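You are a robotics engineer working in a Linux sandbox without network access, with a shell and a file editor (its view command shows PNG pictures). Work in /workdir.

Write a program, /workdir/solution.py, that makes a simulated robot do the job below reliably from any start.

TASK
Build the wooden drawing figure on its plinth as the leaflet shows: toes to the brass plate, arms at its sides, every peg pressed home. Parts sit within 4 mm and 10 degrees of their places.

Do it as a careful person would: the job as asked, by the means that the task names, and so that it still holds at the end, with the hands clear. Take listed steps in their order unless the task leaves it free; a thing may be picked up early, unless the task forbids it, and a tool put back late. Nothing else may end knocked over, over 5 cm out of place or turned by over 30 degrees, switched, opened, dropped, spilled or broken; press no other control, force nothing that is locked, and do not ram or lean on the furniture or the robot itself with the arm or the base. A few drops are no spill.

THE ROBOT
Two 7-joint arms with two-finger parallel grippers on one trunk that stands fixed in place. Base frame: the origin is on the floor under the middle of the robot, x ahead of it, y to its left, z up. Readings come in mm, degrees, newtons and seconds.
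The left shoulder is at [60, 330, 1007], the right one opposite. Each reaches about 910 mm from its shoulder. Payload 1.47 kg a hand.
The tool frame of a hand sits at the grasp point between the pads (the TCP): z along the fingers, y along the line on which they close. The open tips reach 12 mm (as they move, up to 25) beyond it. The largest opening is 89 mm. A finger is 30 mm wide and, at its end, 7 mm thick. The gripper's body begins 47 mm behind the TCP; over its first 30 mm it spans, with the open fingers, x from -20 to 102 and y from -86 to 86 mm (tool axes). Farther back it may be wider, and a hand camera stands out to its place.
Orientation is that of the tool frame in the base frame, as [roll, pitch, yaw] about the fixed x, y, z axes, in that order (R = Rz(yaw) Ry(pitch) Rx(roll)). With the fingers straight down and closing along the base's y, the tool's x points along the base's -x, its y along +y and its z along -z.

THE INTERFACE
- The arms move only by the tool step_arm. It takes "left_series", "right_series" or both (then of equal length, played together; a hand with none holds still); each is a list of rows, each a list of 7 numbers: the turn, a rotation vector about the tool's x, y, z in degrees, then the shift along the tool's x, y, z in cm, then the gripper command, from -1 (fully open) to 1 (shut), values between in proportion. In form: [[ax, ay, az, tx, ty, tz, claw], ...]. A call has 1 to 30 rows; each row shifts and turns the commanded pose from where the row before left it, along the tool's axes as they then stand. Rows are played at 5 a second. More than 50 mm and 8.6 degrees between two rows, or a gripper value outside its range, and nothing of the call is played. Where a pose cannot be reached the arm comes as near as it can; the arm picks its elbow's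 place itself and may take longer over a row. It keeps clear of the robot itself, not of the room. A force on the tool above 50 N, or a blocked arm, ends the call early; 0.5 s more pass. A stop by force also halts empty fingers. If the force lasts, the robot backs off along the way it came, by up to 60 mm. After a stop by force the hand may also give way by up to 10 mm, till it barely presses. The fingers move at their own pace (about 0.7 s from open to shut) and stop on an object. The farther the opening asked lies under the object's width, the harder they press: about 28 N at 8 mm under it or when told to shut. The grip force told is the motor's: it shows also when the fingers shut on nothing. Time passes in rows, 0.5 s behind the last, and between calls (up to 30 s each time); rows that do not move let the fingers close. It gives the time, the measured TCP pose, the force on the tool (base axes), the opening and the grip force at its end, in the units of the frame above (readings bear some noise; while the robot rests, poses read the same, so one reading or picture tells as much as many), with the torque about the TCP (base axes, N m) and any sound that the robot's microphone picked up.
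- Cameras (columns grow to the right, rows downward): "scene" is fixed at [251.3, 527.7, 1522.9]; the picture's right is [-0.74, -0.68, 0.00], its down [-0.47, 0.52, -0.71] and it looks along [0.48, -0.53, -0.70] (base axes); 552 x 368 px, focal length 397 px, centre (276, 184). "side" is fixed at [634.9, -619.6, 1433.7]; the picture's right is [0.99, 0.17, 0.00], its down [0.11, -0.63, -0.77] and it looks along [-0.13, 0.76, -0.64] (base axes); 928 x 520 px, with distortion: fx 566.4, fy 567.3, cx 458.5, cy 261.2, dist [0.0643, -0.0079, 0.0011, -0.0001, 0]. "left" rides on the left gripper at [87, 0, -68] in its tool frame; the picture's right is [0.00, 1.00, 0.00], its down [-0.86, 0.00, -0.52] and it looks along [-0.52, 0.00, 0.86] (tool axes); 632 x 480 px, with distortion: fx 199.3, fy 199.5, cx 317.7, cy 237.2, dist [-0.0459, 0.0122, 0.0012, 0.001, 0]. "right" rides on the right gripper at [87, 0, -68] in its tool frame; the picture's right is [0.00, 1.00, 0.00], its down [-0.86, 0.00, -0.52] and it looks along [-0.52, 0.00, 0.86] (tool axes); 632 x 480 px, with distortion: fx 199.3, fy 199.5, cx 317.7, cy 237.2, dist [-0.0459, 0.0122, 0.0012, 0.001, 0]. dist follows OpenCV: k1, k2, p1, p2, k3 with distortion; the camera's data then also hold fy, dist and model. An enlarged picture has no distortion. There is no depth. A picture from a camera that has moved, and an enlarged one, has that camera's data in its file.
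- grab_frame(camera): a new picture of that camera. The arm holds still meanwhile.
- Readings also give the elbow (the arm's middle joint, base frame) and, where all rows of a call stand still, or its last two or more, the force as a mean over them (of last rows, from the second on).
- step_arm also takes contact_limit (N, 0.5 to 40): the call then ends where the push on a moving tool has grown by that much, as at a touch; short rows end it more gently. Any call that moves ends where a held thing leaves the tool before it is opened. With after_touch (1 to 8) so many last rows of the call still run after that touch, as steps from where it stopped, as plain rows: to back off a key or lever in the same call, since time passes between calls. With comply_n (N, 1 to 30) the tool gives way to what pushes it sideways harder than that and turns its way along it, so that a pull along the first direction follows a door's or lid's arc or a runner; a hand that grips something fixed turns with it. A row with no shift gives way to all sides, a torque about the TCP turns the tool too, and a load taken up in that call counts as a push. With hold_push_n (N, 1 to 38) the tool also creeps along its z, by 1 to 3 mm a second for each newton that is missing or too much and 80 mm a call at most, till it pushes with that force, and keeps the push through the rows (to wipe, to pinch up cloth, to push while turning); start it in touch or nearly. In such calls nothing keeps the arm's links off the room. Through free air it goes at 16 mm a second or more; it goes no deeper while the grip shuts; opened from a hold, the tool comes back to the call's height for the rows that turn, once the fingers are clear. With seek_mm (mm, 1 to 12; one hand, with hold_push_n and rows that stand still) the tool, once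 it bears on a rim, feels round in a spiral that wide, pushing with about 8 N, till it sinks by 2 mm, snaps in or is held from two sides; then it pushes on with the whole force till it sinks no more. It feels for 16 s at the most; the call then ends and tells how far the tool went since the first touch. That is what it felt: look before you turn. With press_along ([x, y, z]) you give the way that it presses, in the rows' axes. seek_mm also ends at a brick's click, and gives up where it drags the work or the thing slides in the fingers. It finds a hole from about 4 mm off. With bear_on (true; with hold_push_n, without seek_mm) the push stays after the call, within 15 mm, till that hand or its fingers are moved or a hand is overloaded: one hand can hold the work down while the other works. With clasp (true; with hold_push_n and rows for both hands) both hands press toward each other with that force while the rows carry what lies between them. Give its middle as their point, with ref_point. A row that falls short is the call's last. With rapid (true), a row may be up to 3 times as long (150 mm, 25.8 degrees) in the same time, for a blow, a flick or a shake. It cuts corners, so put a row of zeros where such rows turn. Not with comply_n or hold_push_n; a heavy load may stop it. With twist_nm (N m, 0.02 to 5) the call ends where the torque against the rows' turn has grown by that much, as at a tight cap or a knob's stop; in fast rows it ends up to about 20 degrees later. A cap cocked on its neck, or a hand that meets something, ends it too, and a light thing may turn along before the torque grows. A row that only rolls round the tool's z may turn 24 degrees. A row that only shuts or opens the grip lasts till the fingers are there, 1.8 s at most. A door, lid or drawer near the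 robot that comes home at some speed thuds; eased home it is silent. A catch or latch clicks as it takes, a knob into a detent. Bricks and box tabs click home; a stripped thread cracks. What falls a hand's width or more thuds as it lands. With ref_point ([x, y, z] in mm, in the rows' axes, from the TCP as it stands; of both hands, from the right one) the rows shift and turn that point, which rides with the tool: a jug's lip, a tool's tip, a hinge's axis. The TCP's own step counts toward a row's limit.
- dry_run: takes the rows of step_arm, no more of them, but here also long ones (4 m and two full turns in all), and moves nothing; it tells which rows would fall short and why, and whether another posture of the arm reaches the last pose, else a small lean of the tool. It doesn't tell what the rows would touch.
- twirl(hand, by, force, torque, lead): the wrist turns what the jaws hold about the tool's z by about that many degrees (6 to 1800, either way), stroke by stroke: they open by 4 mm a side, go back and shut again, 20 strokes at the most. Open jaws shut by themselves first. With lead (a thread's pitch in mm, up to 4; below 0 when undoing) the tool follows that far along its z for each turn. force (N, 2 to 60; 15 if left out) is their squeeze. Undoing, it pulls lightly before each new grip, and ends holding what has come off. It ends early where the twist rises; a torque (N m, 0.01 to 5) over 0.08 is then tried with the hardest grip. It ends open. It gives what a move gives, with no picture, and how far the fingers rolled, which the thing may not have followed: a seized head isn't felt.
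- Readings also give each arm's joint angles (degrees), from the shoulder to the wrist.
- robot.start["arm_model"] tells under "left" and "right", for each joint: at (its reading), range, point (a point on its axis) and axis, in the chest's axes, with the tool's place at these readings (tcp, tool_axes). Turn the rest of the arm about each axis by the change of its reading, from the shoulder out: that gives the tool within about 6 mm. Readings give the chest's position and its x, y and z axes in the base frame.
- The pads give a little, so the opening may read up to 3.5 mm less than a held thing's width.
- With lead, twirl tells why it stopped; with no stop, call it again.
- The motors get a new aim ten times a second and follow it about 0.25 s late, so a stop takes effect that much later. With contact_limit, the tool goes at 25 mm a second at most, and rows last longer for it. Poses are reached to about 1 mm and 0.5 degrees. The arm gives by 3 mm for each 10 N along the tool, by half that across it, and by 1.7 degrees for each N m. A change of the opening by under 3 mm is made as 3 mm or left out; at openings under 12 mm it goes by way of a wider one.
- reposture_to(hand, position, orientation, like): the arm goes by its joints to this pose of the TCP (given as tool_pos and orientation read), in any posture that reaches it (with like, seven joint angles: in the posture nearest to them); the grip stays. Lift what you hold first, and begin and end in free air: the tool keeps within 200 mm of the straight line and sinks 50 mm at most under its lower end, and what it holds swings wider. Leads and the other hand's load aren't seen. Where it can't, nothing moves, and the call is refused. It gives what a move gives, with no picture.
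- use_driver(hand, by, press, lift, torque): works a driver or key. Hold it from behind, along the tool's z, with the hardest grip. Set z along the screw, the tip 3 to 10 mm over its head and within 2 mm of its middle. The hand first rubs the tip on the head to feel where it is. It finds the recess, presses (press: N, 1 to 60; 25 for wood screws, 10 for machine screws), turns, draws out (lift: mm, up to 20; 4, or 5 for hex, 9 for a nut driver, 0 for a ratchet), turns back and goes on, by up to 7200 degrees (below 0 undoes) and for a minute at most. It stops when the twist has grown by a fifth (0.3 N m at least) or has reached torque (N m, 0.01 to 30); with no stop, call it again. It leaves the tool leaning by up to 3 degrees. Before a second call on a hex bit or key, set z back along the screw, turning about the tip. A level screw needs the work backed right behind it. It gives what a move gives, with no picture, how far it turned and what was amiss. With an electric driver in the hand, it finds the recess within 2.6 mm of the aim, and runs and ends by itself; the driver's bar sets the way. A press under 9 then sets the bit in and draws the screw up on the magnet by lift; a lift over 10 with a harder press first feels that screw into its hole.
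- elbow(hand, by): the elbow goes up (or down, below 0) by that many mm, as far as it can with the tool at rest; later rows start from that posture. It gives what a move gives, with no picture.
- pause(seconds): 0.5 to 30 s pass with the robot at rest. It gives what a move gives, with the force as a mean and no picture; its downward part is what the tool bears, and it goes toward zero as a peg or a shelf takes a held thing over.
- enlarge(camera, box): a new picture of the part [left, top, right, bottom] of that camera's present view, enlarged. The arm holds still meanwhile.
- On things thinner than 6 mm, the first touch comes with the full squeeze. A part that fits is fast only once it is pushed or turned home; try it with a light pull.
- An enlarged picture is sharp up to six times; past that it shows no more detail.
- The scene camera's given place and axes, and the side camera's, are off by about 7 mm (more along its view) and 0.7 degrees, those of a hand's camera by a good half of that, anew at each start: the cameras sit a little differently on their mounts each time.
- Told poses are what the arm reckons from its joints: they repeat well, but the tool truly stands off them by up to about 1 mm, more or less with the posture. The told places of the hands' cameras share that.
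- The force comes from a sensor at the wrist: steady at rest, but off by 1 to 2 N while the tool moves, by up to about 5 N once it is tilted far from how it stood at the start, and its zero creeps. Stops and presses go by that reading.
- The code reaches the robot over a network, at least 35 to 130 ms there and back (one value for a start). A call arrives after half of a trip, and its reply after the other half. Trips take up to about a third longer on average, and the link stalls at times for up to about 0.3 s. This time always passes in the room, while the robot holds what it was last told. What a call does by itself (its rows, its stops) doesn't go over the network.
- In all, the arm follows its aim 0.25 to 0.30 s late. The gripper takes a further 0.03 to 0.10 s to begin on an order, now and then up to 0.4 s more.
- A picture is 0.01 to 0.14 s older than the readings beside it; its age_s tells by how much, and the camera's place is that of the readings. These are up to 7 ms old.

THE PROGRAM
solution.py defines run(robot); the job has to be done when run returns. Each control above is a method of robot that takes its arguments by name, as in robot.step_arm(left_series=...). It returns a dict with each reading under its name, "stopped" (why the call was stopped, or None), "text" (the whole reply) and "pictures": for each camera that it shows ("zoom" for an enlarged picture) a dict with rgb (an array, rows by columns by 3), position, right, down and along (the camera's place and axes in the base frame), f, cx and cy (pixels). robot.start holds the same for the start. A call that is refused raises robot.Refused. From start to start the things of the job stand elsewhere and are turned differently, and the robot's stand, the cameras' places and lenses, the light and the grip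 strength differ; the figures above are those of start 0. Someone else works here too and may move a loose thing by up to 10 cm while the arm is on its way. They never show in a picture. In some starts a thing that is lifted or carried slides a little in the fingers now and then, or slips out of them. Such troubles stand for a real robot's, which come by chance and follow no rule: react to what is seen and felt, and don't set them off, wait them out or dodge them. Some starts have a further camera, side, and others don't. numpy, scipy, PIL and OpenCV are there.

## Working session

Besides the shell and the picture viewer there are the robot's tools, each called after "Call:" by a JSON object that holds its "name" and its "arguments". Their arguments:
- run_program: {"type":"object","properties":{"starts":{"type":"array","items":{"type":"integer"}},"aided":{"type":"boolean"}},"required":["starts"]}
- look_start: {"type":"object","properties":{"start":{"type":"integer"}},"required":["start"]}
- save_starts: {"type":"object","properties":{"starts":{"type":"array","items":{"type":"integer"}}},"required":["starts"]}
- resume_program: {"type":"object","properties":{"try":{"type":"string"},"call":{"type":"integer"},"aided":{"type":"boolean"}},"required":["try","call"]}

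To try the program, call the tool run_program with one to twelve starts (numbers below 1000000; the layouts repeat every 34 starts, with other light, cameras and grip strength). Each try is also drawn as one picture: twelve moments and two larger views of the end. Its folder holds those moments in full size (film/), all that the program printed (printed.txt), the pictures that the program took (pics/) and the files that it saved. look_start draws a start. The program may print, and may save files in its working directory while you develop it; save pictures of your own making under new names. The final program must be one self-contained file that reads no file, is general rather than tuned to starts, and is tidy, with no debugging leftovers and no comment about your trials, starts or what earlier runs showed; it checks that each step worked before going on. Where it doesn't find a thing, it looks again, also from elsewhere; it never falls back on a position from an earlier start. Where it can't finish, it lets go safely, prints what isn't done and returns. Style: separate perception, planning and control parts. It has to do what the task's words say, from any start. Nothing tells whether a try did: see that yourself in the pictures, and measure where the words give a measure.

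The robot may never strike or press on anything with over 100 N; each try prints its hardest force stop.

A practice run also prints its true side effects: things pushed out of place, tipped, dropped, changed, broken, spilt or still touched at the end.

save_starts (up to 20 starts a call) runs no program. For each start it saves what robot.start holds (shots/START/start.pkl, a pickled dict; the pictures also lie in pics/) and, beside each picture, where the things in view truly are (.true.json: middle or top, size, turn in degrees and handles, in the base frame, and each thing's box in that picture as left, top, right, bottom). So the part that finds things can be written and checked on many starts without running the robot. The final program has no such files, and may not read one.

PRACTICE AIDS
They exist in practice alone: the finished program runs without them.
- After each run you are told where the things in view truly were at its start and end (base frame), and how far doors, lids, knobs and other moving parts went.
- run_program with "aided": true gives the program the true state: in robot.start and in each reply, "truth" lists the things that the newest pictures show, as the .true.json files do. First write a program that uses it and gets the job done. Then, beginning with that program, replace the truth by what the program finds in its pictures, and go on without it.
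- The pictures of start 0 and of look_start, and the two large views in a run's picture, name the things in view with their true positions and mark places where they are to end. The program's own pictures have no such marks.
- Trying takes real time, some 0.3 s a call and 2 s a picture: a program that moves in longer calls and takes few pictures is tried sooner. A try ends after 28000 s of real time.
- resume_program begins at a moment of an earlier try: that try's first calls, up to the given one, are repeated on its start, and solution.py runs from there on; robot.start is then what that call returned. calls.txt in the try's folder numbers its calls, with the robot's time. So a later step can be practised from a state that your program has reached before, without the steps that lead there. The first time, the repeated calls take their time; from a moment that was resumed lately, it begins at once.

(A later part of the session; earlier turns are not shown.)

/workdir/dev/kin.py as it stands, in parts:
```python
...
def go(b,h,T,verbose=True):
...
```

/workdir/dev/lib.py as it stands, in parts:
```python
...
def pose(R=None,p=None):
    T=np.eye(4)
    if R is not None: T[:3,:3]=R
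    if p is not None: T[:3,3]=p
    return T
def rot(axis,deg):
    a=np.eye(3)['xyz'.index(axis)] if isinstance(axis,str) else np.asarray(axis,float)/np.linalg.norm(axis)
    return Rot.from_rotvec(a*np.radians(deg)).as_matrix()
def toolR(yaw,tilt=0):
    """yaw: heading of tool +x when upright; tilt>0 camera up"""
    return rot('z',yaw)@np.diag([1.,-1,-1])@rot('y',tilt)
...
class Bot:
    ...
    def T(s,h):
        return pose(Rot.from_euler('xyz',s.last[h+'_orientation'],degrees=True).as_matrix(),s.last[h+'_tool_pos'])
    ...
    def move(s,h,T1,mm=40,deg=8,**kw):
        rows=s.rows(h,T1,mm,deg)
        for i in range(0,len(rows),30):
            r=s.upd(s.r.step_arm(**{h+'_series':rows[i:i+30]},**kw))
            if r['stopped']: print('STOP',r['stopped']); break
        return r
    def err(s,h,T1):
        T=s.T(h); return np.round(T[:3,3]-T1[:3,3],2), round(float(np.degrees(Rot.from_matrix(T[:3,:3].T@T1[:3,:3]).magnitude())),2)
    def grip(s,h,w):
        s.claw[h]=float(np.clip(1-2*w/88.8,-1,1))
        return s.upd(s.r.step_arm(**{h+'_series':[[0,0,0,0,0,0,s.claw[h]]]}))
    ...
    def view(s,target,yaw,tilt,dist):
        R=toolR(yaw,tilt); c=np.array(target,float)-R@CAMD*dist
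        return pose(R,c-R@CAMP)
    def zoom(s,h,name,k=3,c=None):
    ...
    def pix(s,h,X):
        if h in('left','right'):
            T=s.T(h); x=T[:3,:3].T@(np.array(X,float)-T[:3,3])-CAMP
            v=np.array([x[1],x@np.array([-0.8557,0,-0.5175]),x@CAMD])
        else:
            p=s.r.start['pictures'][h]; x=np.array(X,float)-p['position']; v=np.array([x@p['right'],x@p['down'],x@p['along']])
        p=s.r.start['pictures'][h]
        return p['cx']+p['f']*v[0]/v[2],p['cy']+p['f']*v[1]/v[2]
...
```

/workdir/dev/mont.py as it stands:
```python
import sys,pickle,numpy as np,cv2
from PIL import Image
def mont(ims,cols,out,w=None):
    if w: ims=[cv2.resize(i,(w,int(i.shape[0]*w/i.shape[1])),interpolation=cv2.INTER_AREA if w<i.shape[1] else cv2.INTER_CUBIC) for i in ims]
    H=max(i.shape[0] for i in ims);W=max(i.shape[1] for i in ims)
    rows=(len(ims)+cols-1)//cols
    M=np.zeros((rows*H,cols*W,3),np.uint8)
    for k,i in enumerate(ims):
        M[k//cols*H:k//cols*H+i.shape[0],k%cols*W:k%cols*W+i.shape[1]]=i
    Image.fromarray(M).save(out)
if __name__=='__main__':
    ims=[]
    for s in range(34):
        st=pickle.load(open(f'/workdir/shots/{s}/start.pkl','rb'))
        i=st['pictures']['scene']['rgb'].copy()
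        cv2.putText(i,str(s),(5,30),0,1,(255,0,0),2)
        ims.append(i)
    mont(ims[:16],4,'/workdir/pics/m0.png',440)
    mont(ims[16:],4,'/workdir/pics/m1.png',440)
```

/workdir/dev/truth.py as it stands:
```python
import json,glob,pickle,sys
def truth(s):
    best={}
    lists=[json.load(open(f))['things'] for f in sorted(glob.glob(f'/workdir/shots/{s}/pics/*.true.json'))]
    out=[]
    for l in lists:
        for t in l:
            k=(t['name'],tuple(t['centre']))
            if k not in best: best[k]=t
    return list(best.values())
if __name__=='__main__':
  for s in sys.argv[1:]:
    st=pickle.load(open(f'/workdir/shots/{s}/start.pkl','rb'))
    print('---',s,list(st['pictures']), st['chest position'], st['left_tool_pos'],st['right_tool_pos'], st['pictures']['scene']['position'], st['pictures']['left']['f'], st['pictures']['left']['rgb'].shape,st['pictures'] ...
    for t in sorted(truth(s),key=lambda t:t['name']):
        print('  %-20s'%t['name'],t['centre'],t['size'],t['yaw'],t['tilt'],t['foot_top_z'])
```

Call:
{"name": "run_program", "arguments": {"starts": [11]}}

```text
start 11: the program ran to its end; ended at 87 s after 74 calls; force stops 0; side effects: none; picture: runs/005_start11/film.png
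truly, at the start (base frame, mm): figure plinth middle [713.0, 33.0, 749.0], turned -87.0 degrees; wooden pelvis middle [650.0, -109.0, 770.0], turned -93.0 degrees; wooden arm middle [715.0, -123.0, 840.0], turned 87.0 degrees; wooden arm middle [712.0, -182.0, 840.0], turned -93.0 degrees; wooden foot middle [657.0, 341.0, 749.0], turned 73.0 degrees; wooden shin middle [706.0, 356.0, 749.0], turned 87.0 degrees; wooden thigh middle [707.0, 287.0, 786.0], turned -85.0 degrees; wooden foot middle [532.0, 308.0, 749.0], turned 140.0 degrees; wooden shin middle [609.0, 130.0, 749.0], turned -84.0 degrees; wooden thigh middle [660.0, 202.0, 786.0], turned -85.0 degrees; waist ball middle [574.0, -46.0, 751.0], turned 129.0 degrees; wooden chest piece middle [637.0, -253.0, 764.0], turned -5.0 degrees; wooden neck middle [552.0, -100.0, 747.0], turned -115.0 degrees; wooden head middle [587.0, -201.0, 771.0], turned -93.0 degrees; trunk board middle [648.0, -149.0, 821.0], turned -93.0 degrees
truly, at the end (base frame, mm): figure plinth middle [713.0, 33.0, 749.0], turned -87.0 degrees; wooden pelvis middle [650.0, -109.0, 770.0], turned -93.0 degrees; wooden arm middle [715.0, -123.0, 840.0], turned 87.0 degrees; wooden arm middle [712.0, -182.0, 840.0], turned -93.0 degrees; wooden foot middle [657.0, 341.0, 749.0], turned 73.0 degrees; wooden shin middle [706.0, 356.0, 749.0], turned 87.0 degrees; wooden thigh middle [707.0, 287.0, 786.0], turned -85.0 degrees; wooden foot middle [532.0, 308.0, 749.0], turned 140.0 degrees; wooden shin middle [609.0, 130.0, 749.0], turned -84.0 degrees; wooden thigh middle [660.0, 202.0, 786.0], turned -85.0 degrees; waist ball middle [574.0, -46.0, 751.0], turned 129.0 degrees; wooden chest piece middle [637.0, -253.0, 764.0],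 turned -5.0 degrees; wooden neck middle [552.0, -100.0, 747.0], turned -115.0 degrees; wooden head middle [587.0, -201.0, 771.0], turned -93.0 degrees; trunk board middle [648.0, -149.0, 821.0], turned -93.0 degrees; leg board middle [656.0, 242.0, 748.0], turned -85.0 degrees
 40.0 0.1 10.0
20 20.1 0.2 11.4
0 0.0 22.5 12.7
right dq [-1.  0.  1.  0.  0. -0. 90.] qerr [-3.7 -0.   3.5 -0.1  0.4  0.2 -0.4] (array([ 0.1, -0.2,  0.2]), 0.14) dt 3.0 None
88.8 88.7 0.1 17.2
60 60.1 0.1 18.9
40 40.0 0.0 20.1
20 20.1 0.1 21.6
0 0.0 22.9 22.8
left dq [-63. -19.  55. -15. -33.  13.  95.] qerr [-1.4 -0.6  0.7 -0.1  0.5  0.4 -0.5] (array([ 0.1,  0.7, -0.4]), 0.24) dt 2.6 None
right dq [ -39.   14.   17.    4.  -14.  -31. -102.] qerr [ 4.3 -0.4 -4.4  0.1  1.8 -0.2 -1.3] (array([-0.23, -0.4 ,  0.07]), 0.22) dt 2.8 None
right dq [ 25.  17. -19. -43.   8.  39.  89.] qerr [-0.9 -0.1  1.1  0.2 -0.5 -0.1  0.4] (array([-0.2 ,  0.15,  0.29]), 0.14) dt 2.7 None
right dq [ -7. -12. -10.  25.  16. -18. 185.] qerr [ 2.1  0.2 -2.3 -0.3  0.6  0.5 -0.4] (array([ 0.23, -0.41, -0.18]), 0.28) dt 4.5 None
right dq [  11.   27.   44.  -26.  124. -108.  -45.] qerr [-1.   0.1  1.7  0.7 -1.4  0.   1. ] (array([-0.23,  0.4 ,  0.17]), 0.36) dt 3.5 None
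right dq [  13.   -9.  -28.   -8. -143.  128. -118.] qerr [-1.5  0.4  2.3 -0.2 -1.4  0.3  0.9] (array([-0.2 ,  0.15, -0.11]), 0.14) dt 4.3 None
right dq [-10. -22.  -6.  42.  15. -28. 189.] qerr [ 4.4 -0.  -4.6 -0.2  1.   0.4 -0.6] (array([ 0.03, -0.11,  0.42]), 0.22) dt 4.6 None
right dq [-15.  22.  38. -18. 131. -93. -72.] qerr [-0.1 -0.2  0.1  0.4 -0.3  0.3  0.2] (array([-0.23, -0.4 ,  0.07]), 0.32) dt 3.5 None
right dq [  13.   -9.  -26.   -8. -145.  115. -120.] qerr [ 0.5 -0.  -0.8 -0.3  0.3  0.2 -0.3] (array([ 0.7 , -0.45,  0.69]), 0.17) dt 3.8 None
right dq [ -5. -19. -11.  35.  17. -24. 185.] qerr [ 4.7 -0.  -4.7  0.   0.6 -0.2 -0.5] (array([ 0.13,  0.09, -0.18]), 0.1) dt 4.6 None
right dq [ -12.   44.   42.  -58.  126. -105.  -80.] qerr [-0.3  0.2  0.6 -0.  -0.4 -0.2  0. ] (array([-0.43, -0.2 , -0.03]), 0.22) dt 3.7 None
right dq [  17.   -7.  -36.  -10. -141.  144. -112.] qerr [-0.5  0.3  0.9 -0.5 -0.6  0.4  0.2] (array([ 0.2 , -0.05,  0.29]), 0.14) dt 4.9 None
right dq [ -9. -23.  -7.  45.  15. -29. 190.] qerr [ 0.5 -0.2 -0.5  0.2  0.2 -0.1 -0.1] (array([-0.77,  0.49,  0.12]), 0.1) dt 4.6 None
right dq [ -23.    9.   39.   -4.  140. -100.  -85.] qerr [-0.1  0.   0.5  0.3 -0.7  0.   1. ] (array([-0.33,  0.4 , -0.23]), 0.32) dt 3.7 None
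right dq [  20.   -8.  -27.   -7. -153.  116. -111.] qerr [ 0.9  0.1 -1.  -0.4  0.4  0.3 -0.4] (array([0.4 , 0.15, 0.49]), 0.14) dt 4.3 None
right dq [-17. -15.  -0.  28.  14. -20. 185.] qerr [ 4.5 -0.1 -4.6  0.1  0.5 -0.3 -0.5] (array([ 0.53, -0.41, -0.18]), 0.29) dt 4.5 None
```

```bash
cd /workdir; head -24 runs/005_start11/printed.txt; python3 - <<'E'
import sys,pickle
sys.path.insert(0,'dev')
from mont import mont
L=lambda n:pickle.load(open(f'runs/005_start11/{n}.pkl','rb'))['rgb']
mont([L(n) for n in['gw180_88','gw90_88','gw90_0','g180_88','g90_88','g90_0','own_88','own_20','gz90_20']],3,'pics/a.png',560)
mont([L(f'{n}{i}') for n in['chest','ball','neck'] for i in range(3)],3,'pics/b.png',560)
E
```

```text
left dq [-53.  20.   9.  13.  70. -16. 204.] qerr [ 0.9 -0.  -0.9  0.1 -0.1 -0.2  0. ] (array([ 0.3 ,  0.39, -0.16]), 0.2) dt 4.8 None
time: 4.8
left_tool_pos: [430.3, 177.3, 1068.3]
left_orientation: [180.0, 59.2, 90.0]
left_ft_force: [-0.5, -0.4, 2.0]
left_moment: [0.29, -0.04, 0.07]
left_opening: 88.7
left_gripper_force: 0.1
left_joint angles: [11.2, -18.4, -16.6, 133.7, 55.3, 78.7, 66.5]
left_elbow: [19.1, 353.0, 1300.9]
right_tool_pos: [445.2, -126.5, 1036.9]
right_orientation: [-180.0, 0.0, 180.0]
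right_ft_force: [-0.3, -0.3, -0.3]
right_moment: [0.04, -0.03, 0.0]
right_opening: 88.7
right_gripper_force: 0.1
right_joint angles: [45.9, -8.8, -16.7, 114.5, -2.6, 73.9, -149.9]
right_elbow: [74.0, -337.1, 1304.1]
chest position: [0.1, 0.1, 1007.0]
chest axes: [[1.0, 0.0, 0.0], [0.0, 1.0, 0.0], [0.0, 0.0, 1.0]]
right dq [-24.   3.  26.  10.   4. -13.   1.] qerr [ 0.5  0.1 -0.5 -0.1 -0.1  0.1  0.1] (array([-0.1,  0.1,  0.1]), 0.0) dt 1.3 None
88.8 88.7 0.1 7.0
60 60.1 0.0 8.7
40 40.0 0.1 10.0
```

View /workdir/pics/a.png

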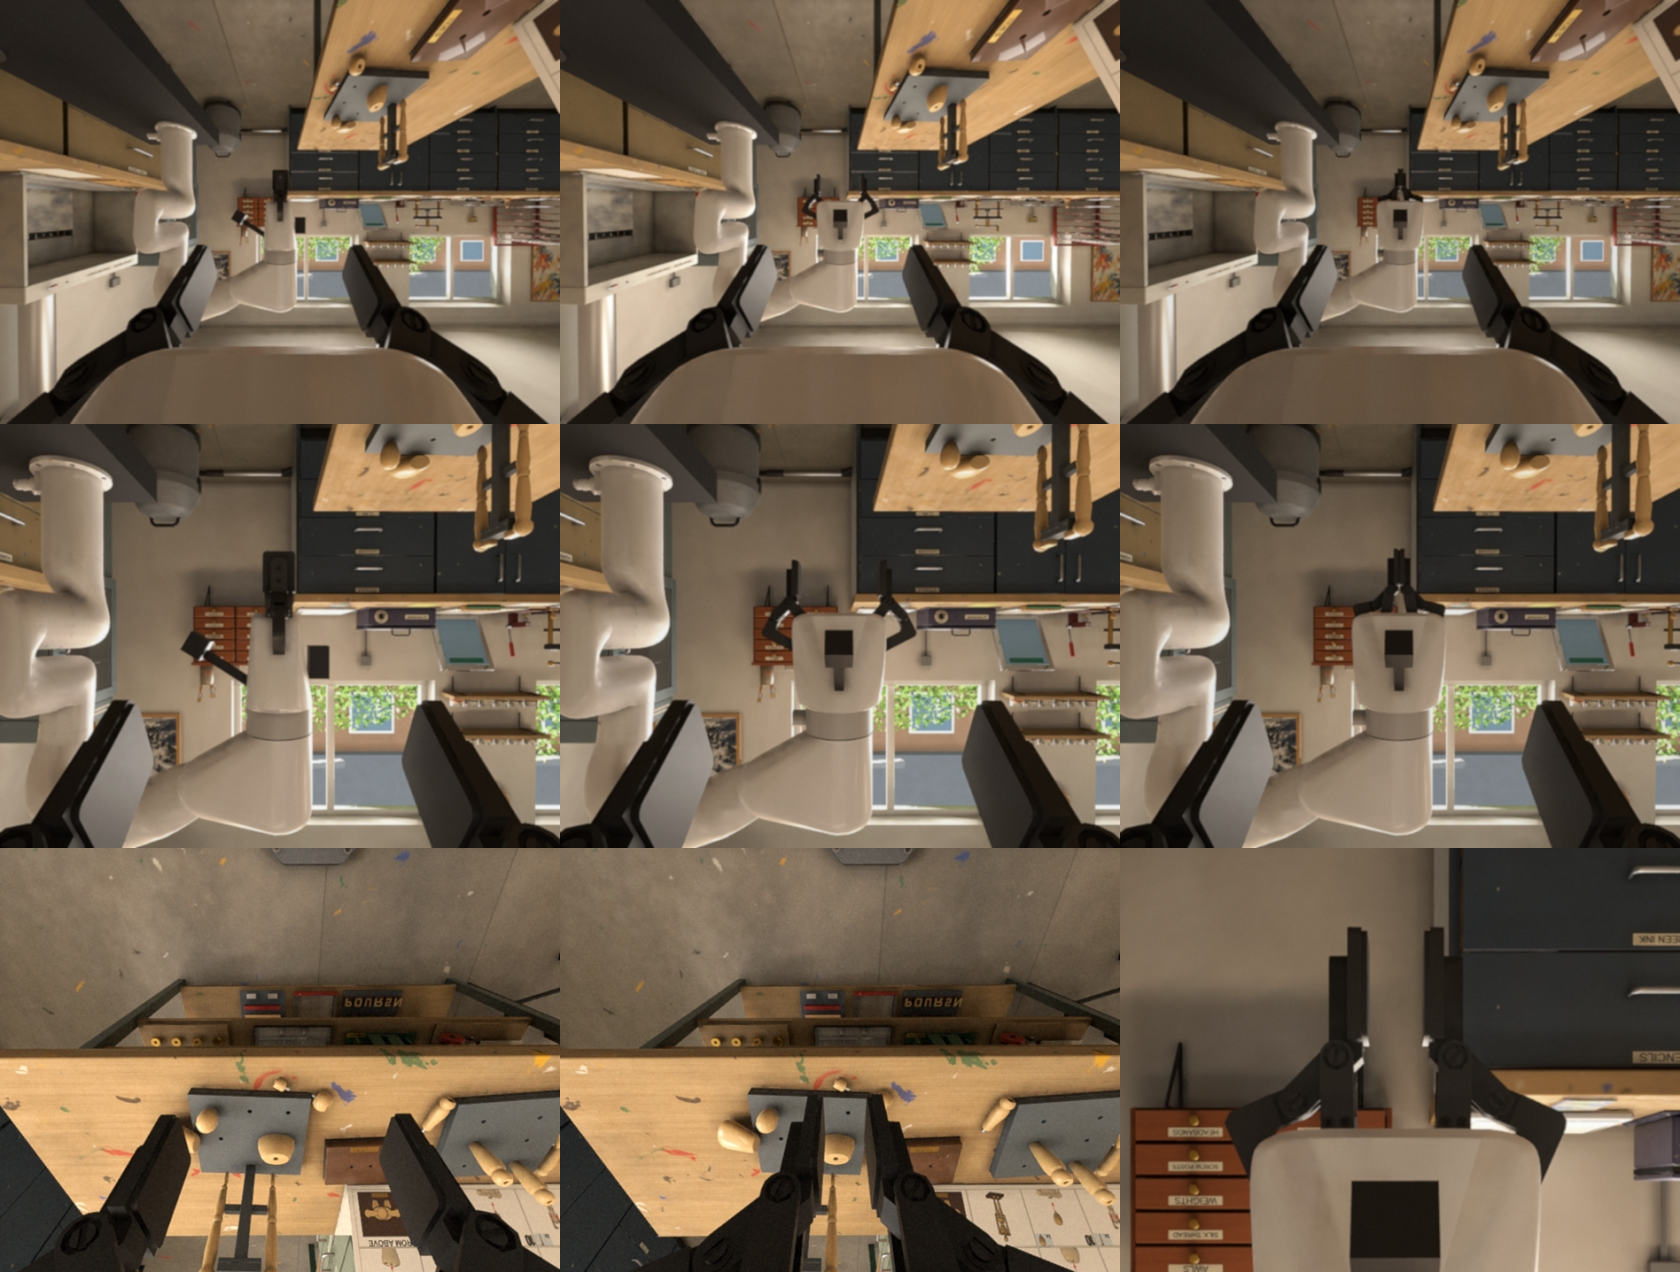

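View /workdir/pics/b.png

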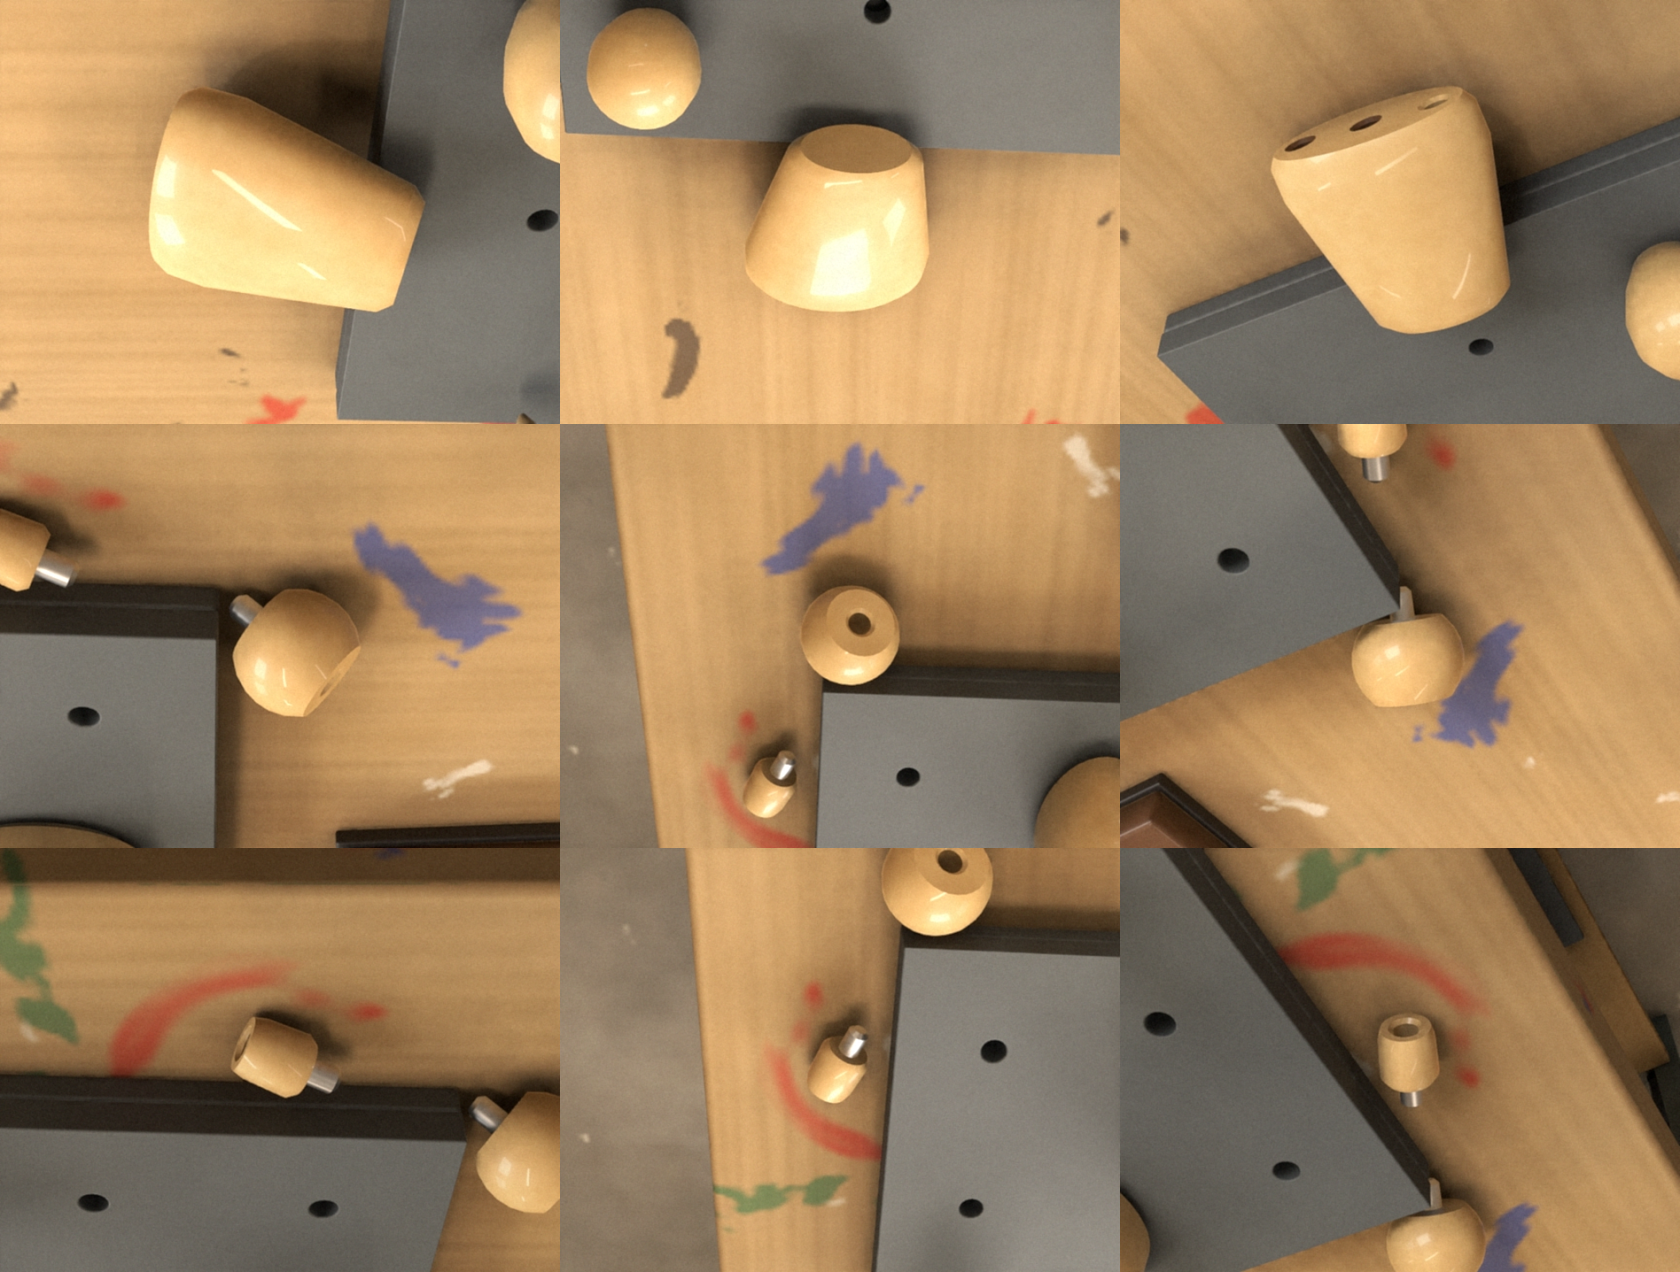

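```bash
cd /workdir; cat > dev/rect.py <<'E'
import sys,pickle,numpy as np,cv2
def proj(d,X):
    x=X-d['position'];z=x@d['along']
    return np.stack([d['cx']+d['f']*(x@d['right'])/z,d['cy']+d['f']*(x@d['down'])/z],-1)
def rect(d,O,U,V,ur,vr,s,grid=10,gamma=1):
    u=np.arange(ur[0],ur[1],1/s);v=np.arange(vr[0],vr[1],1/s)
    X=O+u[None,:,None]*U+v[:,None,None]*V
    p=proj(d,X).astype(np.float32)-.5
    im=cv2.remap(d['rgb'],p[...,0],p[...,1],cv2.INTER_CUBIC)
    im=(255*(im/255.)**gamma).astype(np.uint8)
    ov=im.copy()
    if grid:
      for a in range(int(np.ceil(ur[0]/grid))*grid,int(ur[1]),grid):
        x=int((a-ur[0])*s);cv2.line(ov,(x,0),(x,len(v)),(0,255,255) if a else (255,0,0),1);cv2.putText(im,str(a),(x+1,10),0,.35,(255,0,0));cv2.putText(ov,str(a),(x+1,10),0,.35,(255,0,0))
      for a in range(int(np.ceil(vr[0]/grid))*grid,int(vr[1]),grid):
        y=int((a-vr[0])*s);cv2.line(ov,(0,y),(len(u),y),(0,255,255) if a else (255,0,0),1);cv2.putText(im,str(a),(0,y-1),0,.35,(255,0,0));cv2.putText(ov,str(a),(0,y-1),0,.35,(255,0,0))
    return cv2.addWeighted(im,.7,ov,.3,0)
E
python3 - <<'E'
import sys,pickle,numpy as np
sys.path.insert(0,'dev')
from mont import mont
from rect import *
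L=lambda n:pickle.load(open(f'runs/005_start11/{n}.pkl','rb'))
ims=[]
for n,ax in(('g180_88',0),('g90_88',1)):
    d=L(n);T=d['Tright'];ims.append(rect(d,T[:3,3],T[:3,ax],T[:3,2],(-130,130),(-300,40),3,20,.6))
mont(ims,2,'pics/a.png')
ims=[]
for n,ax in(('gz180_88',0),('gz180_0',0),('gz90_88',1),('gz90_60',1),('gz90_40',1),('gz90_20',1)):
    d=L(n);T=d['Tright'];ims.append(rect(d,T[:3,3],T[:3,ax],T[:3,2],(-30,90),(-80,35),5,10,.5))
mont(ims,3,'pics/b.png')
E
```

```text
(no output)
```

View /workdir/pics/a.png

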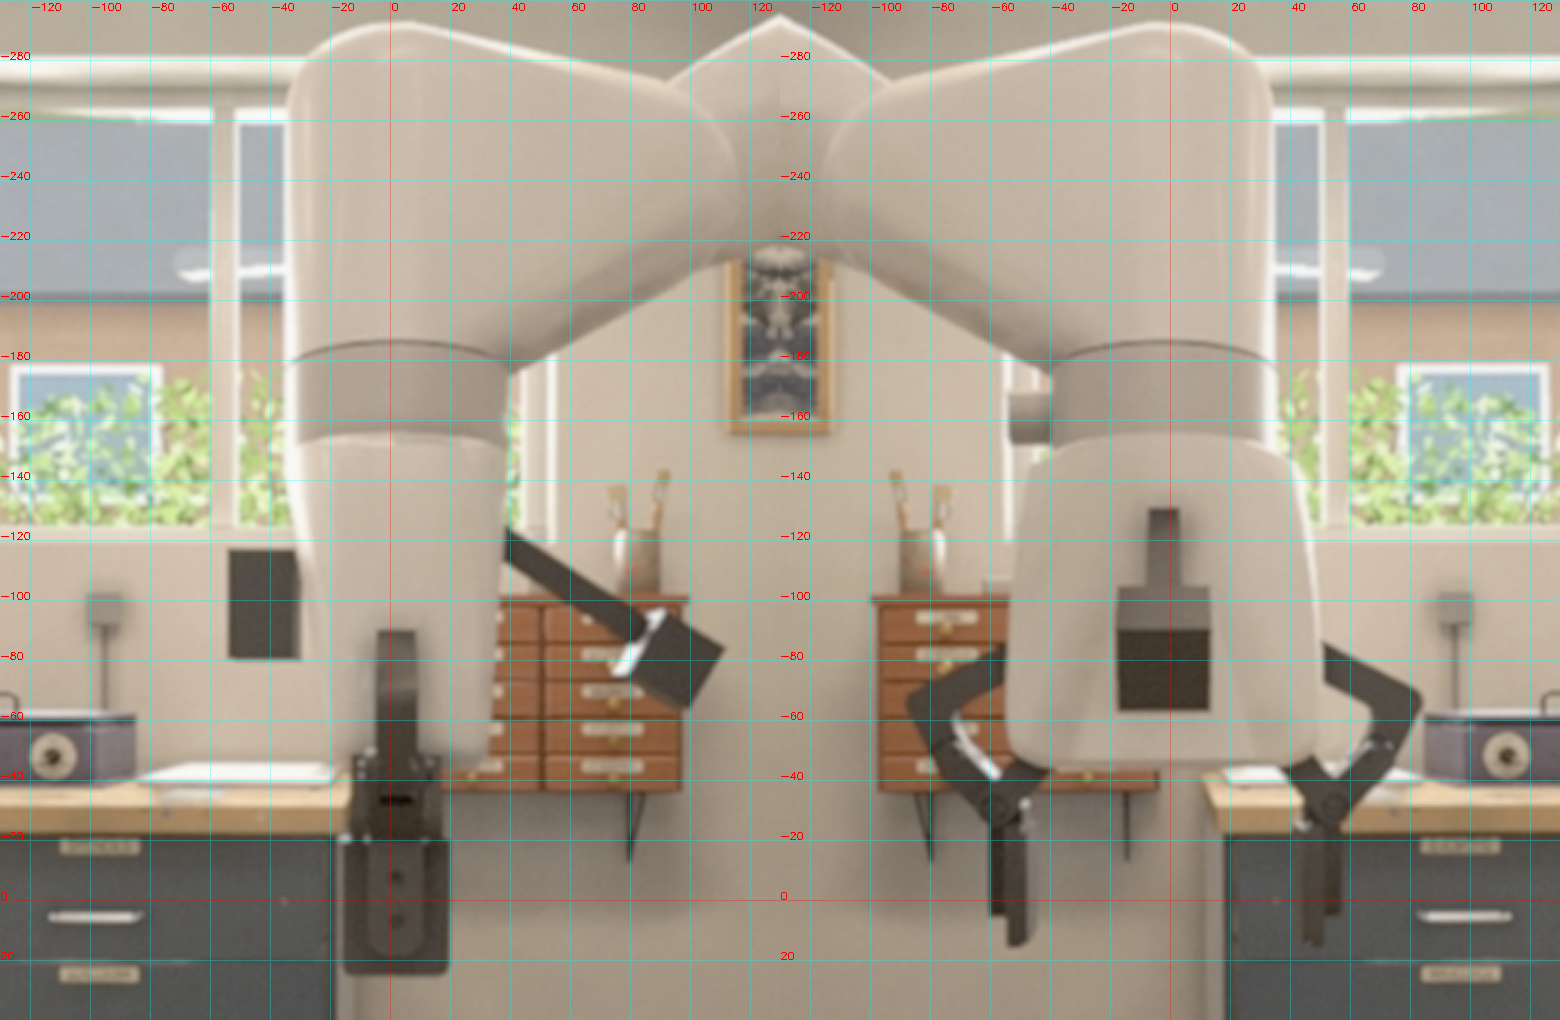

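View /workdir/pics/b.png

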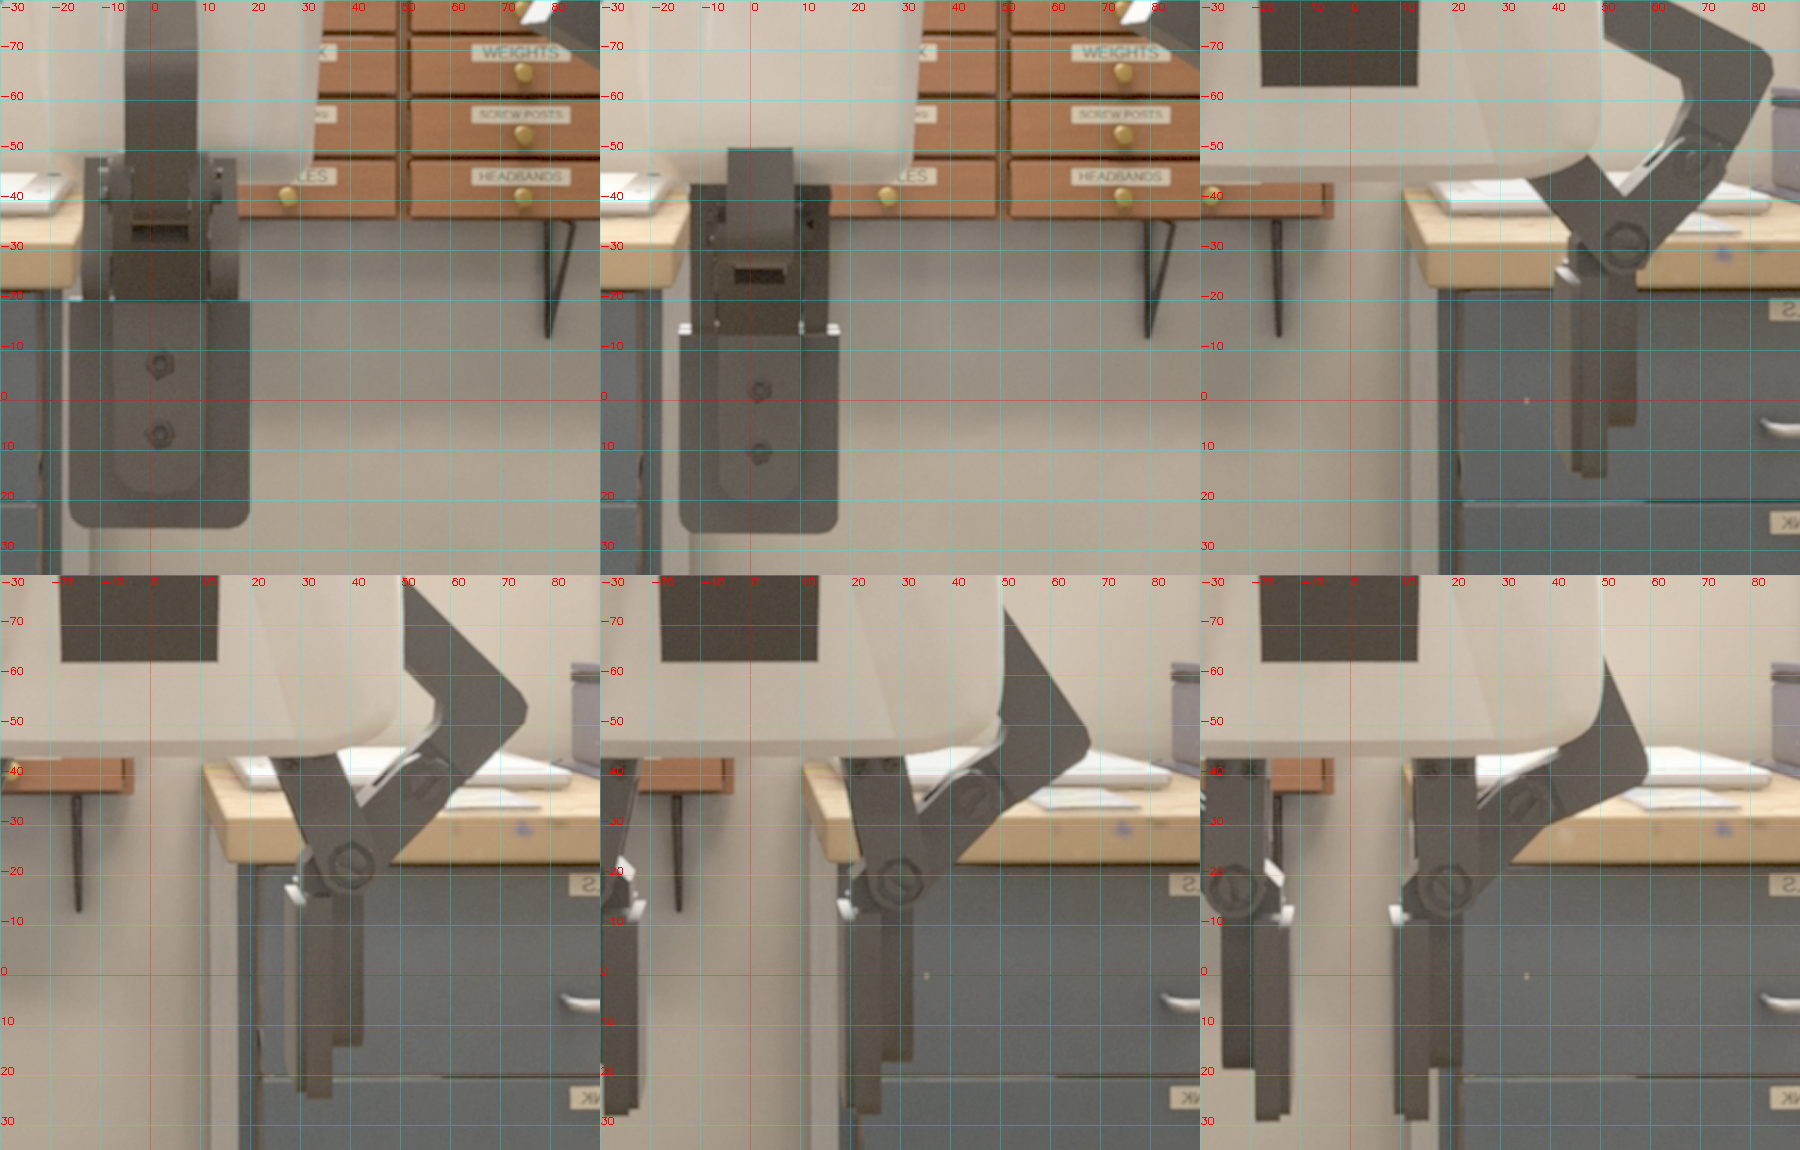

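```bash
cd /workdir; python3 dev/truth.py 14; cat >> dev/kin.py <<'E'
def tipz(w): return np.sqrt(55**2-(w/2-8.5)**2)-29.7
def alltruth(robot,b=None):
    tr={}
    for t in robot.start['truth']: tr.setdefault(t['name'].replace('wooden ',''),[]).append(t)
    return tr
def F(b,h): return b.last[h+'_ft_force']
E
cat dev/base.py dev/kin.py > dev/lib.py
cat > dev/e3.py <<'E'
def run(robot):
    b=Bot(robot)
    tr=alltruth(robot); print({k:len(v) for k,v in tr.items()})
    pl=tr['figure plinth'][0]
    for i,(yaw,tilt) in enumerate([(180,20),(150,0)]):
        if go(b,'right',b.view(pl['centre'],yaw,tilt,300),False): b.zoom('right',f'plinth{i}',4)
    go(b,'right',pose(toolR(180),[400,-300,1080]),False)
    for nm,h,wd,dep in(('foot','left',16,7),('shin','left',20,14),('thigh','left',26,16),('pelvis','right',35,14),('waist ball','right',28,12),('chest piece','right',33,14),('neck','right',15,7),('head','right',28,20),('arm','right',19,14)):
        o='right' if h=='left' else 'left'; sg=1 if h=='left' else -1
        t=tr[nm][0]; c=np.array(t['centre']); yaw=t['yaw']
        top=t['foot_top_z'][1]
        if nm=='foot': c=c+rot('z',yaw)@[0,10,0]
        if nm=='arm': c=c+rot('z',yaw)@[-8,0,0]
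        y0=yaw+(90 if nm in('foot','shin','thigh') else 0)
        while y0<90: y0+=180
        while y0>270: y0-=180
        G=pose(toolR(y0),[c[0],c[1],top-dep+tipz(wd)])
        A=G.copy();A[2,3]=1020
        go(b,h,A,False);b.grip(h,wd+20 if nm!='arm' else 50)
        b.move(h,G,mm=20);r=b.grip(h,0)
        print(nm,'open',b.last[h+'_opening'],b.last[h+'_gripper_force'],F(b,h))
        U=G.copy()
        for k in range(2):
            U[2,3]+=3;b.move(h,U);print('   lift',F(b,h),b.err(h,U))
        A[2,3]=max(1020,G[2,3]+150)
        b.move(h,A,mm=25)
        P=np.array([420,sg*60,1000.])
        L=t['size'][2]
        C=P-[0,0,tipz(wd)-dep+L/2]
        dist=230 if L<100 else 420
        go(b,h,pose(toolR(180),P),False)
        go(b,o,b.view(C,-90*sg,-59,dist),False)
        n=nm.split()[0]
        for k,yw in enumerate((180,135,90)):
            go(b,h,pose(toolR(yw),P),False)
            b.zoom(o,f'{n}{k}',5 if L>60 else 6)
        b.zoom(h,f'{n}own',3,b.pix(h,C))
        go(b,o,b.view(C,-90*sg,-90,dist),False);b.zoom(o,f'{n}3',5 if L>60 else 6)
        go(b,o,pose(toolR(180),[400,-sg*330,1080]),False)
        go(b,h,A,False)
        U[2,3]=G[2,3]+12;b.move(h,U,mm=25)
        r=b.move(h,G,mm=3,contact_limit=5);print('   back',F(b,h),b.err(h,G))
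        b.grip(h,wd+20);b.move(h,A,mm=25)
        go(b,h,pose(toolR(180),[400,sg*330,1080]),False)
E
cat dev/lib.py dev/e3.py > solution.py
```

```text
--- 14 ['scene', 'right', 'left', 'side'] [-0.1, -0.1, 1006.9] [431.9, 166.6, 1035.9] [362.0, -149.2, 1109.1] [ 946.  -302.4 1606.9] 199.3 (480, 632, 3) (368, 552, 3)
  figure leaflet       [832.0, 180.0, 873.0] [420.0, 193.0, 265.0] -90.0 0 [740.0, 1005.0]
  figure plinth        [609.0, -38.0, 749.0] [122.0, 102.0, 18.0] -165.0 0 [740.0, 758.0]
  leg board            [607.0, 183.0, 748.0] [170.0, 170.0, 17.0] -94.0 0 [740.0, 757.0]
  waist ball           [566.0, -162.0, 763.0] [28.0, 28.0, 28.0] -86.0 0 [749.0, 777.0]
  wooden arm           [691.0, -178.0, 840.0] [36.0, 19.0, 147.0] 94.0 0 [767.0, 914.0]
  wooden arm           [696.0, -237.0, 840.0] [36.0, 19.0, 147.0] -86.0 0 [767.0, 914.0]
  wooden chest piece   [631.0, -257.0, 784.0] [55.0, 33.0, 54.0] -86.0 0 [757.0, 811.0]
  wooden foot          [551.0, 227.0, 764.0] [18.0, 38.0, 30.0] -94.0 0 [749.0, 779.0]
  wooden foot          [546.0, 147.0, 764.0] [18.0, 38.0, 30.0] -94.0 0 [749.0, 779.0]
  wooden head          [574.0, -272.0, 771.0] [28.0, 28.0, 45.0] -86.0 0 [749.0, 794.0]
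  wooden neck          [570.0, -217.0, 760.0] [15.0, 15.0, 23.0] -86.0 0 [749.0, 772.0]
  wooden pelvis        [625.0, -173.0, 770.0] [55.0, 35.0, 42.0] -86.0 0 [749.0, 791.0]
  wooden shin          [610.0, 223.0, 785.0] [20.0, 20.0, 72.0] -94.0 0 [749.0, 821.0]
  wooden shin          [660.0, 140.0, 785.0] [20.0, 20.0, 72.0] -94.0 0 [749.0, 821.0]
  wooden thigh         [665.0, 220.0, 786.0] [26.0, 26.0, 74.0] -94.0 0 [749.0, 823.0]
  wooden thigh         [605.0, 143.0, 786.0] [26.0, 26.0, 74.0] -94.0 0 [749.0, 823.0]
```

Call:
{"name": "run_program", "arguments": {"starts": [14], "aided": true}}

```text
start 14: the program ran to its end; ended at 358 s after 227 calls; force stops 1, the hardest at 50 N; side effects: none; picture: runs/006_start14/film.png
truly, at the start (base frame, mm): figure plinth middle [609.0, -38.0, 749.0], turned -165.0 degrees; wooden pelvis middle [625.0, -173.0, 770.0], turned -86.0 degrees; wooden arm middle [691.0, -178.0, 840.0], turned 94.0 degrees; wooden arm middle [696.0, -237.0, 840.0], turned -86.0 degrees; wooden foot middle [551.0, 227.0, 764.0], turned -94.0 degrees; wooden shin middle [610.0, 223.0, 785.0], turned -94.0 degrees; wooden thigh middle [665.0, 220.0, 786.0], turned -94.0 degrees; wooden foot middle [546.0, 147.0, 764.0], turned -94.0 degrees; wooden shin middle [660.0, 140.0, 785.0], turned -94.0 degrees; wooden thigh middle [605.0, 143.0, 786.0], turned -94.0 degrees; waist ball middle [566.0, -162.0, 763.0], turned -86.0 degrees; wooden chest piece middle [631.0, -257.0, 784.0], turned -86.0 degrees; wooden neck middle [570.0, -217.0, 760.0], turned -86.0 degrees; wooden head middle [574.0, -272.0, 771.0], turned -86.0 degrees; leg board middle [607.0, 183.0, 748.0], turned -94.0 degrees; figure leaflet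 middle [832.0, 180.0, 873.0], turned -90.0 degrees
truly, at the end (base frame, mm): figure plinth middle [609.0, -38.0, 749.0], turned -165.0 degrees; wooden pelvis middle [638.0, -173.0, 770.0], turned -86.0 degrees; wooden arm middle [692.0, -189.0, 840.0], turned 95.0 degrees; wooden arm middle [716.0, -226.0, 842.0], turned -68.0 degrees; wooden foot middle [552.0, 226.0, 764.0], turned -94.0 degrees; wooden shin middle [610.0, 222.0, 785.0], turned -94.0 degrees; wooden thigh middle [665.0, 219.0, 786.0], turned -93.0 degrees; wooden foot middle [546.0, 146.0, 764.0], turned -94.0 degrees; wooden shin middle [659.0, 139.0, 785.0], turned -94.0 degrees; wooden thigh middle [605.0, 142.0, 786.0], turned -94.0 degrees; waist ball middle [579.0, -162.0, 763.0], turned -98.0 degrees; wooden chest piece middle [646.0, -243.0, 771.0], turned -82.0 degrees; wooden neck middle [583.0, -217.0, 760.0], turned -83.0 degrees; wooden head middle [586.0, -271.0, 771.0], turned -85.0 degrees; leg board middle [607.0, 182.0, 748.0], turned -94.0 degrees; trunk board middle [640.0, -213.0, 821.0], turned -86.0 degrees
g moved
refused it found no way there; nothing moved
refused it found no way there; nothing moved
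   back [0.4, 0.1, -0.3] (array([0.1 , 0.3 , 0.58]), 0.1)
pelvis open 31.2 28.4 [1.1, 0.4, -0.3]
   lift [1.2, 0.7, -0.3] (array([0.  , 0.7 , 0.04]), 0.2)
   lift [0.8, 0.5, -0.8] (array([-0.6 , -0.2 , -0.36]), 0.36)
STOP stopped in row 5 (right hand): the force on the tool changed by as much as was asked; the commanded pose now lies on the row's line, as far along as the tool got
   back [0.2, 0.5, 0.2] (array([0.2 , 0.3 , 1.04]), 0.22)
waist ball open 27.5 27.8 [1.1, -0.1, 0.9]
   lift [2.6, 0.1, -0.7] (array([ 0.2 , -0.3 , -0.82]), 0.35)
   lift [0.8, -0.2, -0.4] (array([-0.9 ,  0.4 ,  0.18]), 0.37)
STOP stopped in row 4 (right hand): the force on the tool changed by as much as was asked; the commanded pose now lies on the row's line, as far along as the tool got
   back [0.0, -0.1, -0.3] (array([0.7 , 0.5 , 7.48]), 0.37)
STOP stopped in row 10 (right hand): the force on the tool passed its limit at 50 N (the readings are from after the stop); the commanded pose is now the measured one
chest piece open 0.0 20.6 [-1.3, -0.3, 4.6]
   lift [-3.4, -3.7, 21.3] (array([ 4.4 , -2.5 , 12.28]), 1.04)
   lift [-6.0, -6.1, 33.1] (array([ 3.6 , -1.9 ,  9.28]), 0.83)
   back [0.2, -0.1, 0.0] (array([-0.3 ,  0.5 , -0.62]), 0.14)
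neck open 13.6 27.7 [2.5, 1.0, 0.0]
   lift [1.9, 0.4, -0.9] (array([ 0.5 , -0.3 , -0.79]), 0.5)
   lift [1.1, 0.3, -0.7] (array([-0.9 , -0.5 ,  0.21]), 0.33)
STOP stopped in row 6 (right hand): the held thing left the tool; the commanded pose is now the measured one
STOP stopped in row 30 (right hand): the force on the tool changed by as much as was asked; the commanded pose now lies on the row's line, as far along as the tool got
   back [-0.1, 0.1, 0.8] (array([-0.7 ,  0.8 ,  7.01]), 0.14)
head open 27.9 27.6 [-1.2, -0.1, 0.1]
   lift [-1.0, 0.2, 0.0] (array([ 0.4 , -0.2 ,  0.28]), 0.22)
   lift [0.1, -0.4, 0.2] (array([-0.2 ,  0.  ,  0.28]), 0.24)
   back [0.3, -0.9, -0.5] (array([-0.1 , -0.3 ,  0.98]), 0.3)
arm open 18.7 27.9 [2.5, 0.9, -0.2]
   lift [0.5, 1.2, -2.9] (array([-0.86, -0.22, -1.89]), 0.25)
   lift [0.3, 0.1, -3.3] (array([ 0.54, -0.62,  0.81]), 0.24)
no ik right [ 691.55805179 -185.9805124  1075.29090834]
STOP stopped in row 5 (right hand): the force on the tool changed by as much as was asked; the commanded pose now lies on the row's line, as far along as the tool got
   back [-0.2, 0.3, 0.6] (array([0.24, 0.18, 3.81]), 0.24)
```

```bash
cd /workdir; head -32 runs/006_start14/printed.txt
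```

```text
{'figure plinth': 1, 'pelvis': 1, 'arm': 2, 'foot': 2, 'shin': 2, 'thigh': 2, 'waist ball': 1, 'chest piece': 1, 'neck': 1, 'head': 1, 'leg board': 1, 'figure leaflet': 1}
no ik right [609.40859988 -38.         949.67226925]
foot open 13.2 28.2 [0.3, 0.1, 0.0]
   lift [-0.4, 0.1, -0.5] (array([ 0.22, -0.5 , -0.2 ]), 0.3)
   lift [-0.2, -0.1, -0.6] (array([ 0.02, -0.2 ,  0.4 ]), 0.7)
refused it found no way there; nothing moved
solution.py:164: UserWarning: Gimbal lock detected. Setting third angle to zero since it is not possible to uniquely determine all angles.
  go(b,o,b.view(C,-90*sg,-90,dist),False);b.zoom(o,f'{n}3',5 if L>60 else 6)
   back [-1.3, 0.3, 0.2] (array([ 0.82, -0.4 ,  0.5 ]), 0.22)
shin open 18.7 27.6 [0.1, -0.3, 0.0]
   lift [0.5, 1.6, -0.3] (array([0.  , 0.6 , 0.52]), 0.25)
   lift [0.4, 1.0, -0.8] (array([ 0.1 , -0.5 , -0.38]), 0.2)
   back [0.2, -0.2, -0.1] (array([-0.2 , -0.6 ,  0.12]), 0.14)
thigh open 23.5 27.6 [0.1, 0.0, -0.1]
   lift [0.1, 0.6, -0.8] (array([ 0.2 ,  0.2 , -0.22]), 0.14)
   lift [0.5, 0.5, -0.5] (array([-0.3 , -0.4 , -0.32]), 0.45)
refused it found no way there; nothing moved
refused it found no way there; nothing moved
refused it found no way there; nothing moved
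   back [0.4, 0.1, -0.3] (array([0.1 , 0.3 , 0.58]), 0.1)
pelvis open 31.2 28.4 [1.1, 0.4, -0.3]
   lift [1.2, 0.7, -0.3] (array([0.  , 0.7 , 0.04]), 0.2)
   lift [0.8, 0.5, -0.8] (array([-0.6 , -0.2 , -0.36]), 0.36)
STOP stopped in row 5 (right hand): the force on the tool changed by as much as was asked; the commanded pose now lies on the row's line, as far along as the tool got
   back [0.2, 0.5, 0.2] (array([0.2 , 0.3 , 1.04]), 0.22)
waist ball open 27.5 27.8 [1.1, -0.1, 0.9]
   lift [2.6, 0.1, -0.7] (array([ 0.2 , -0.3 , -0.82]), 0.35)
   lift [0.8, -0.2, -0.4] (array([-0.9 ,  0.4 ,  0.18]), 0.37)
STOP stopped in row 4 (right hand): the force on the tool changed by as much as was asked; the commanded pose now lies on the row's line, as far along as the tool got
   back [0.0, -0.1, -0.3] (array([0.7 , 0.5 , 7.48]), 0.37)
STOP stopped in row 10 (right hand): the force on the tool passed its limit at 50 N (the readings are from after the stop); the commanded pose is now the measured one
chest piece open 0.0 20.6 [-1.3, -0.3, 4.6]
```

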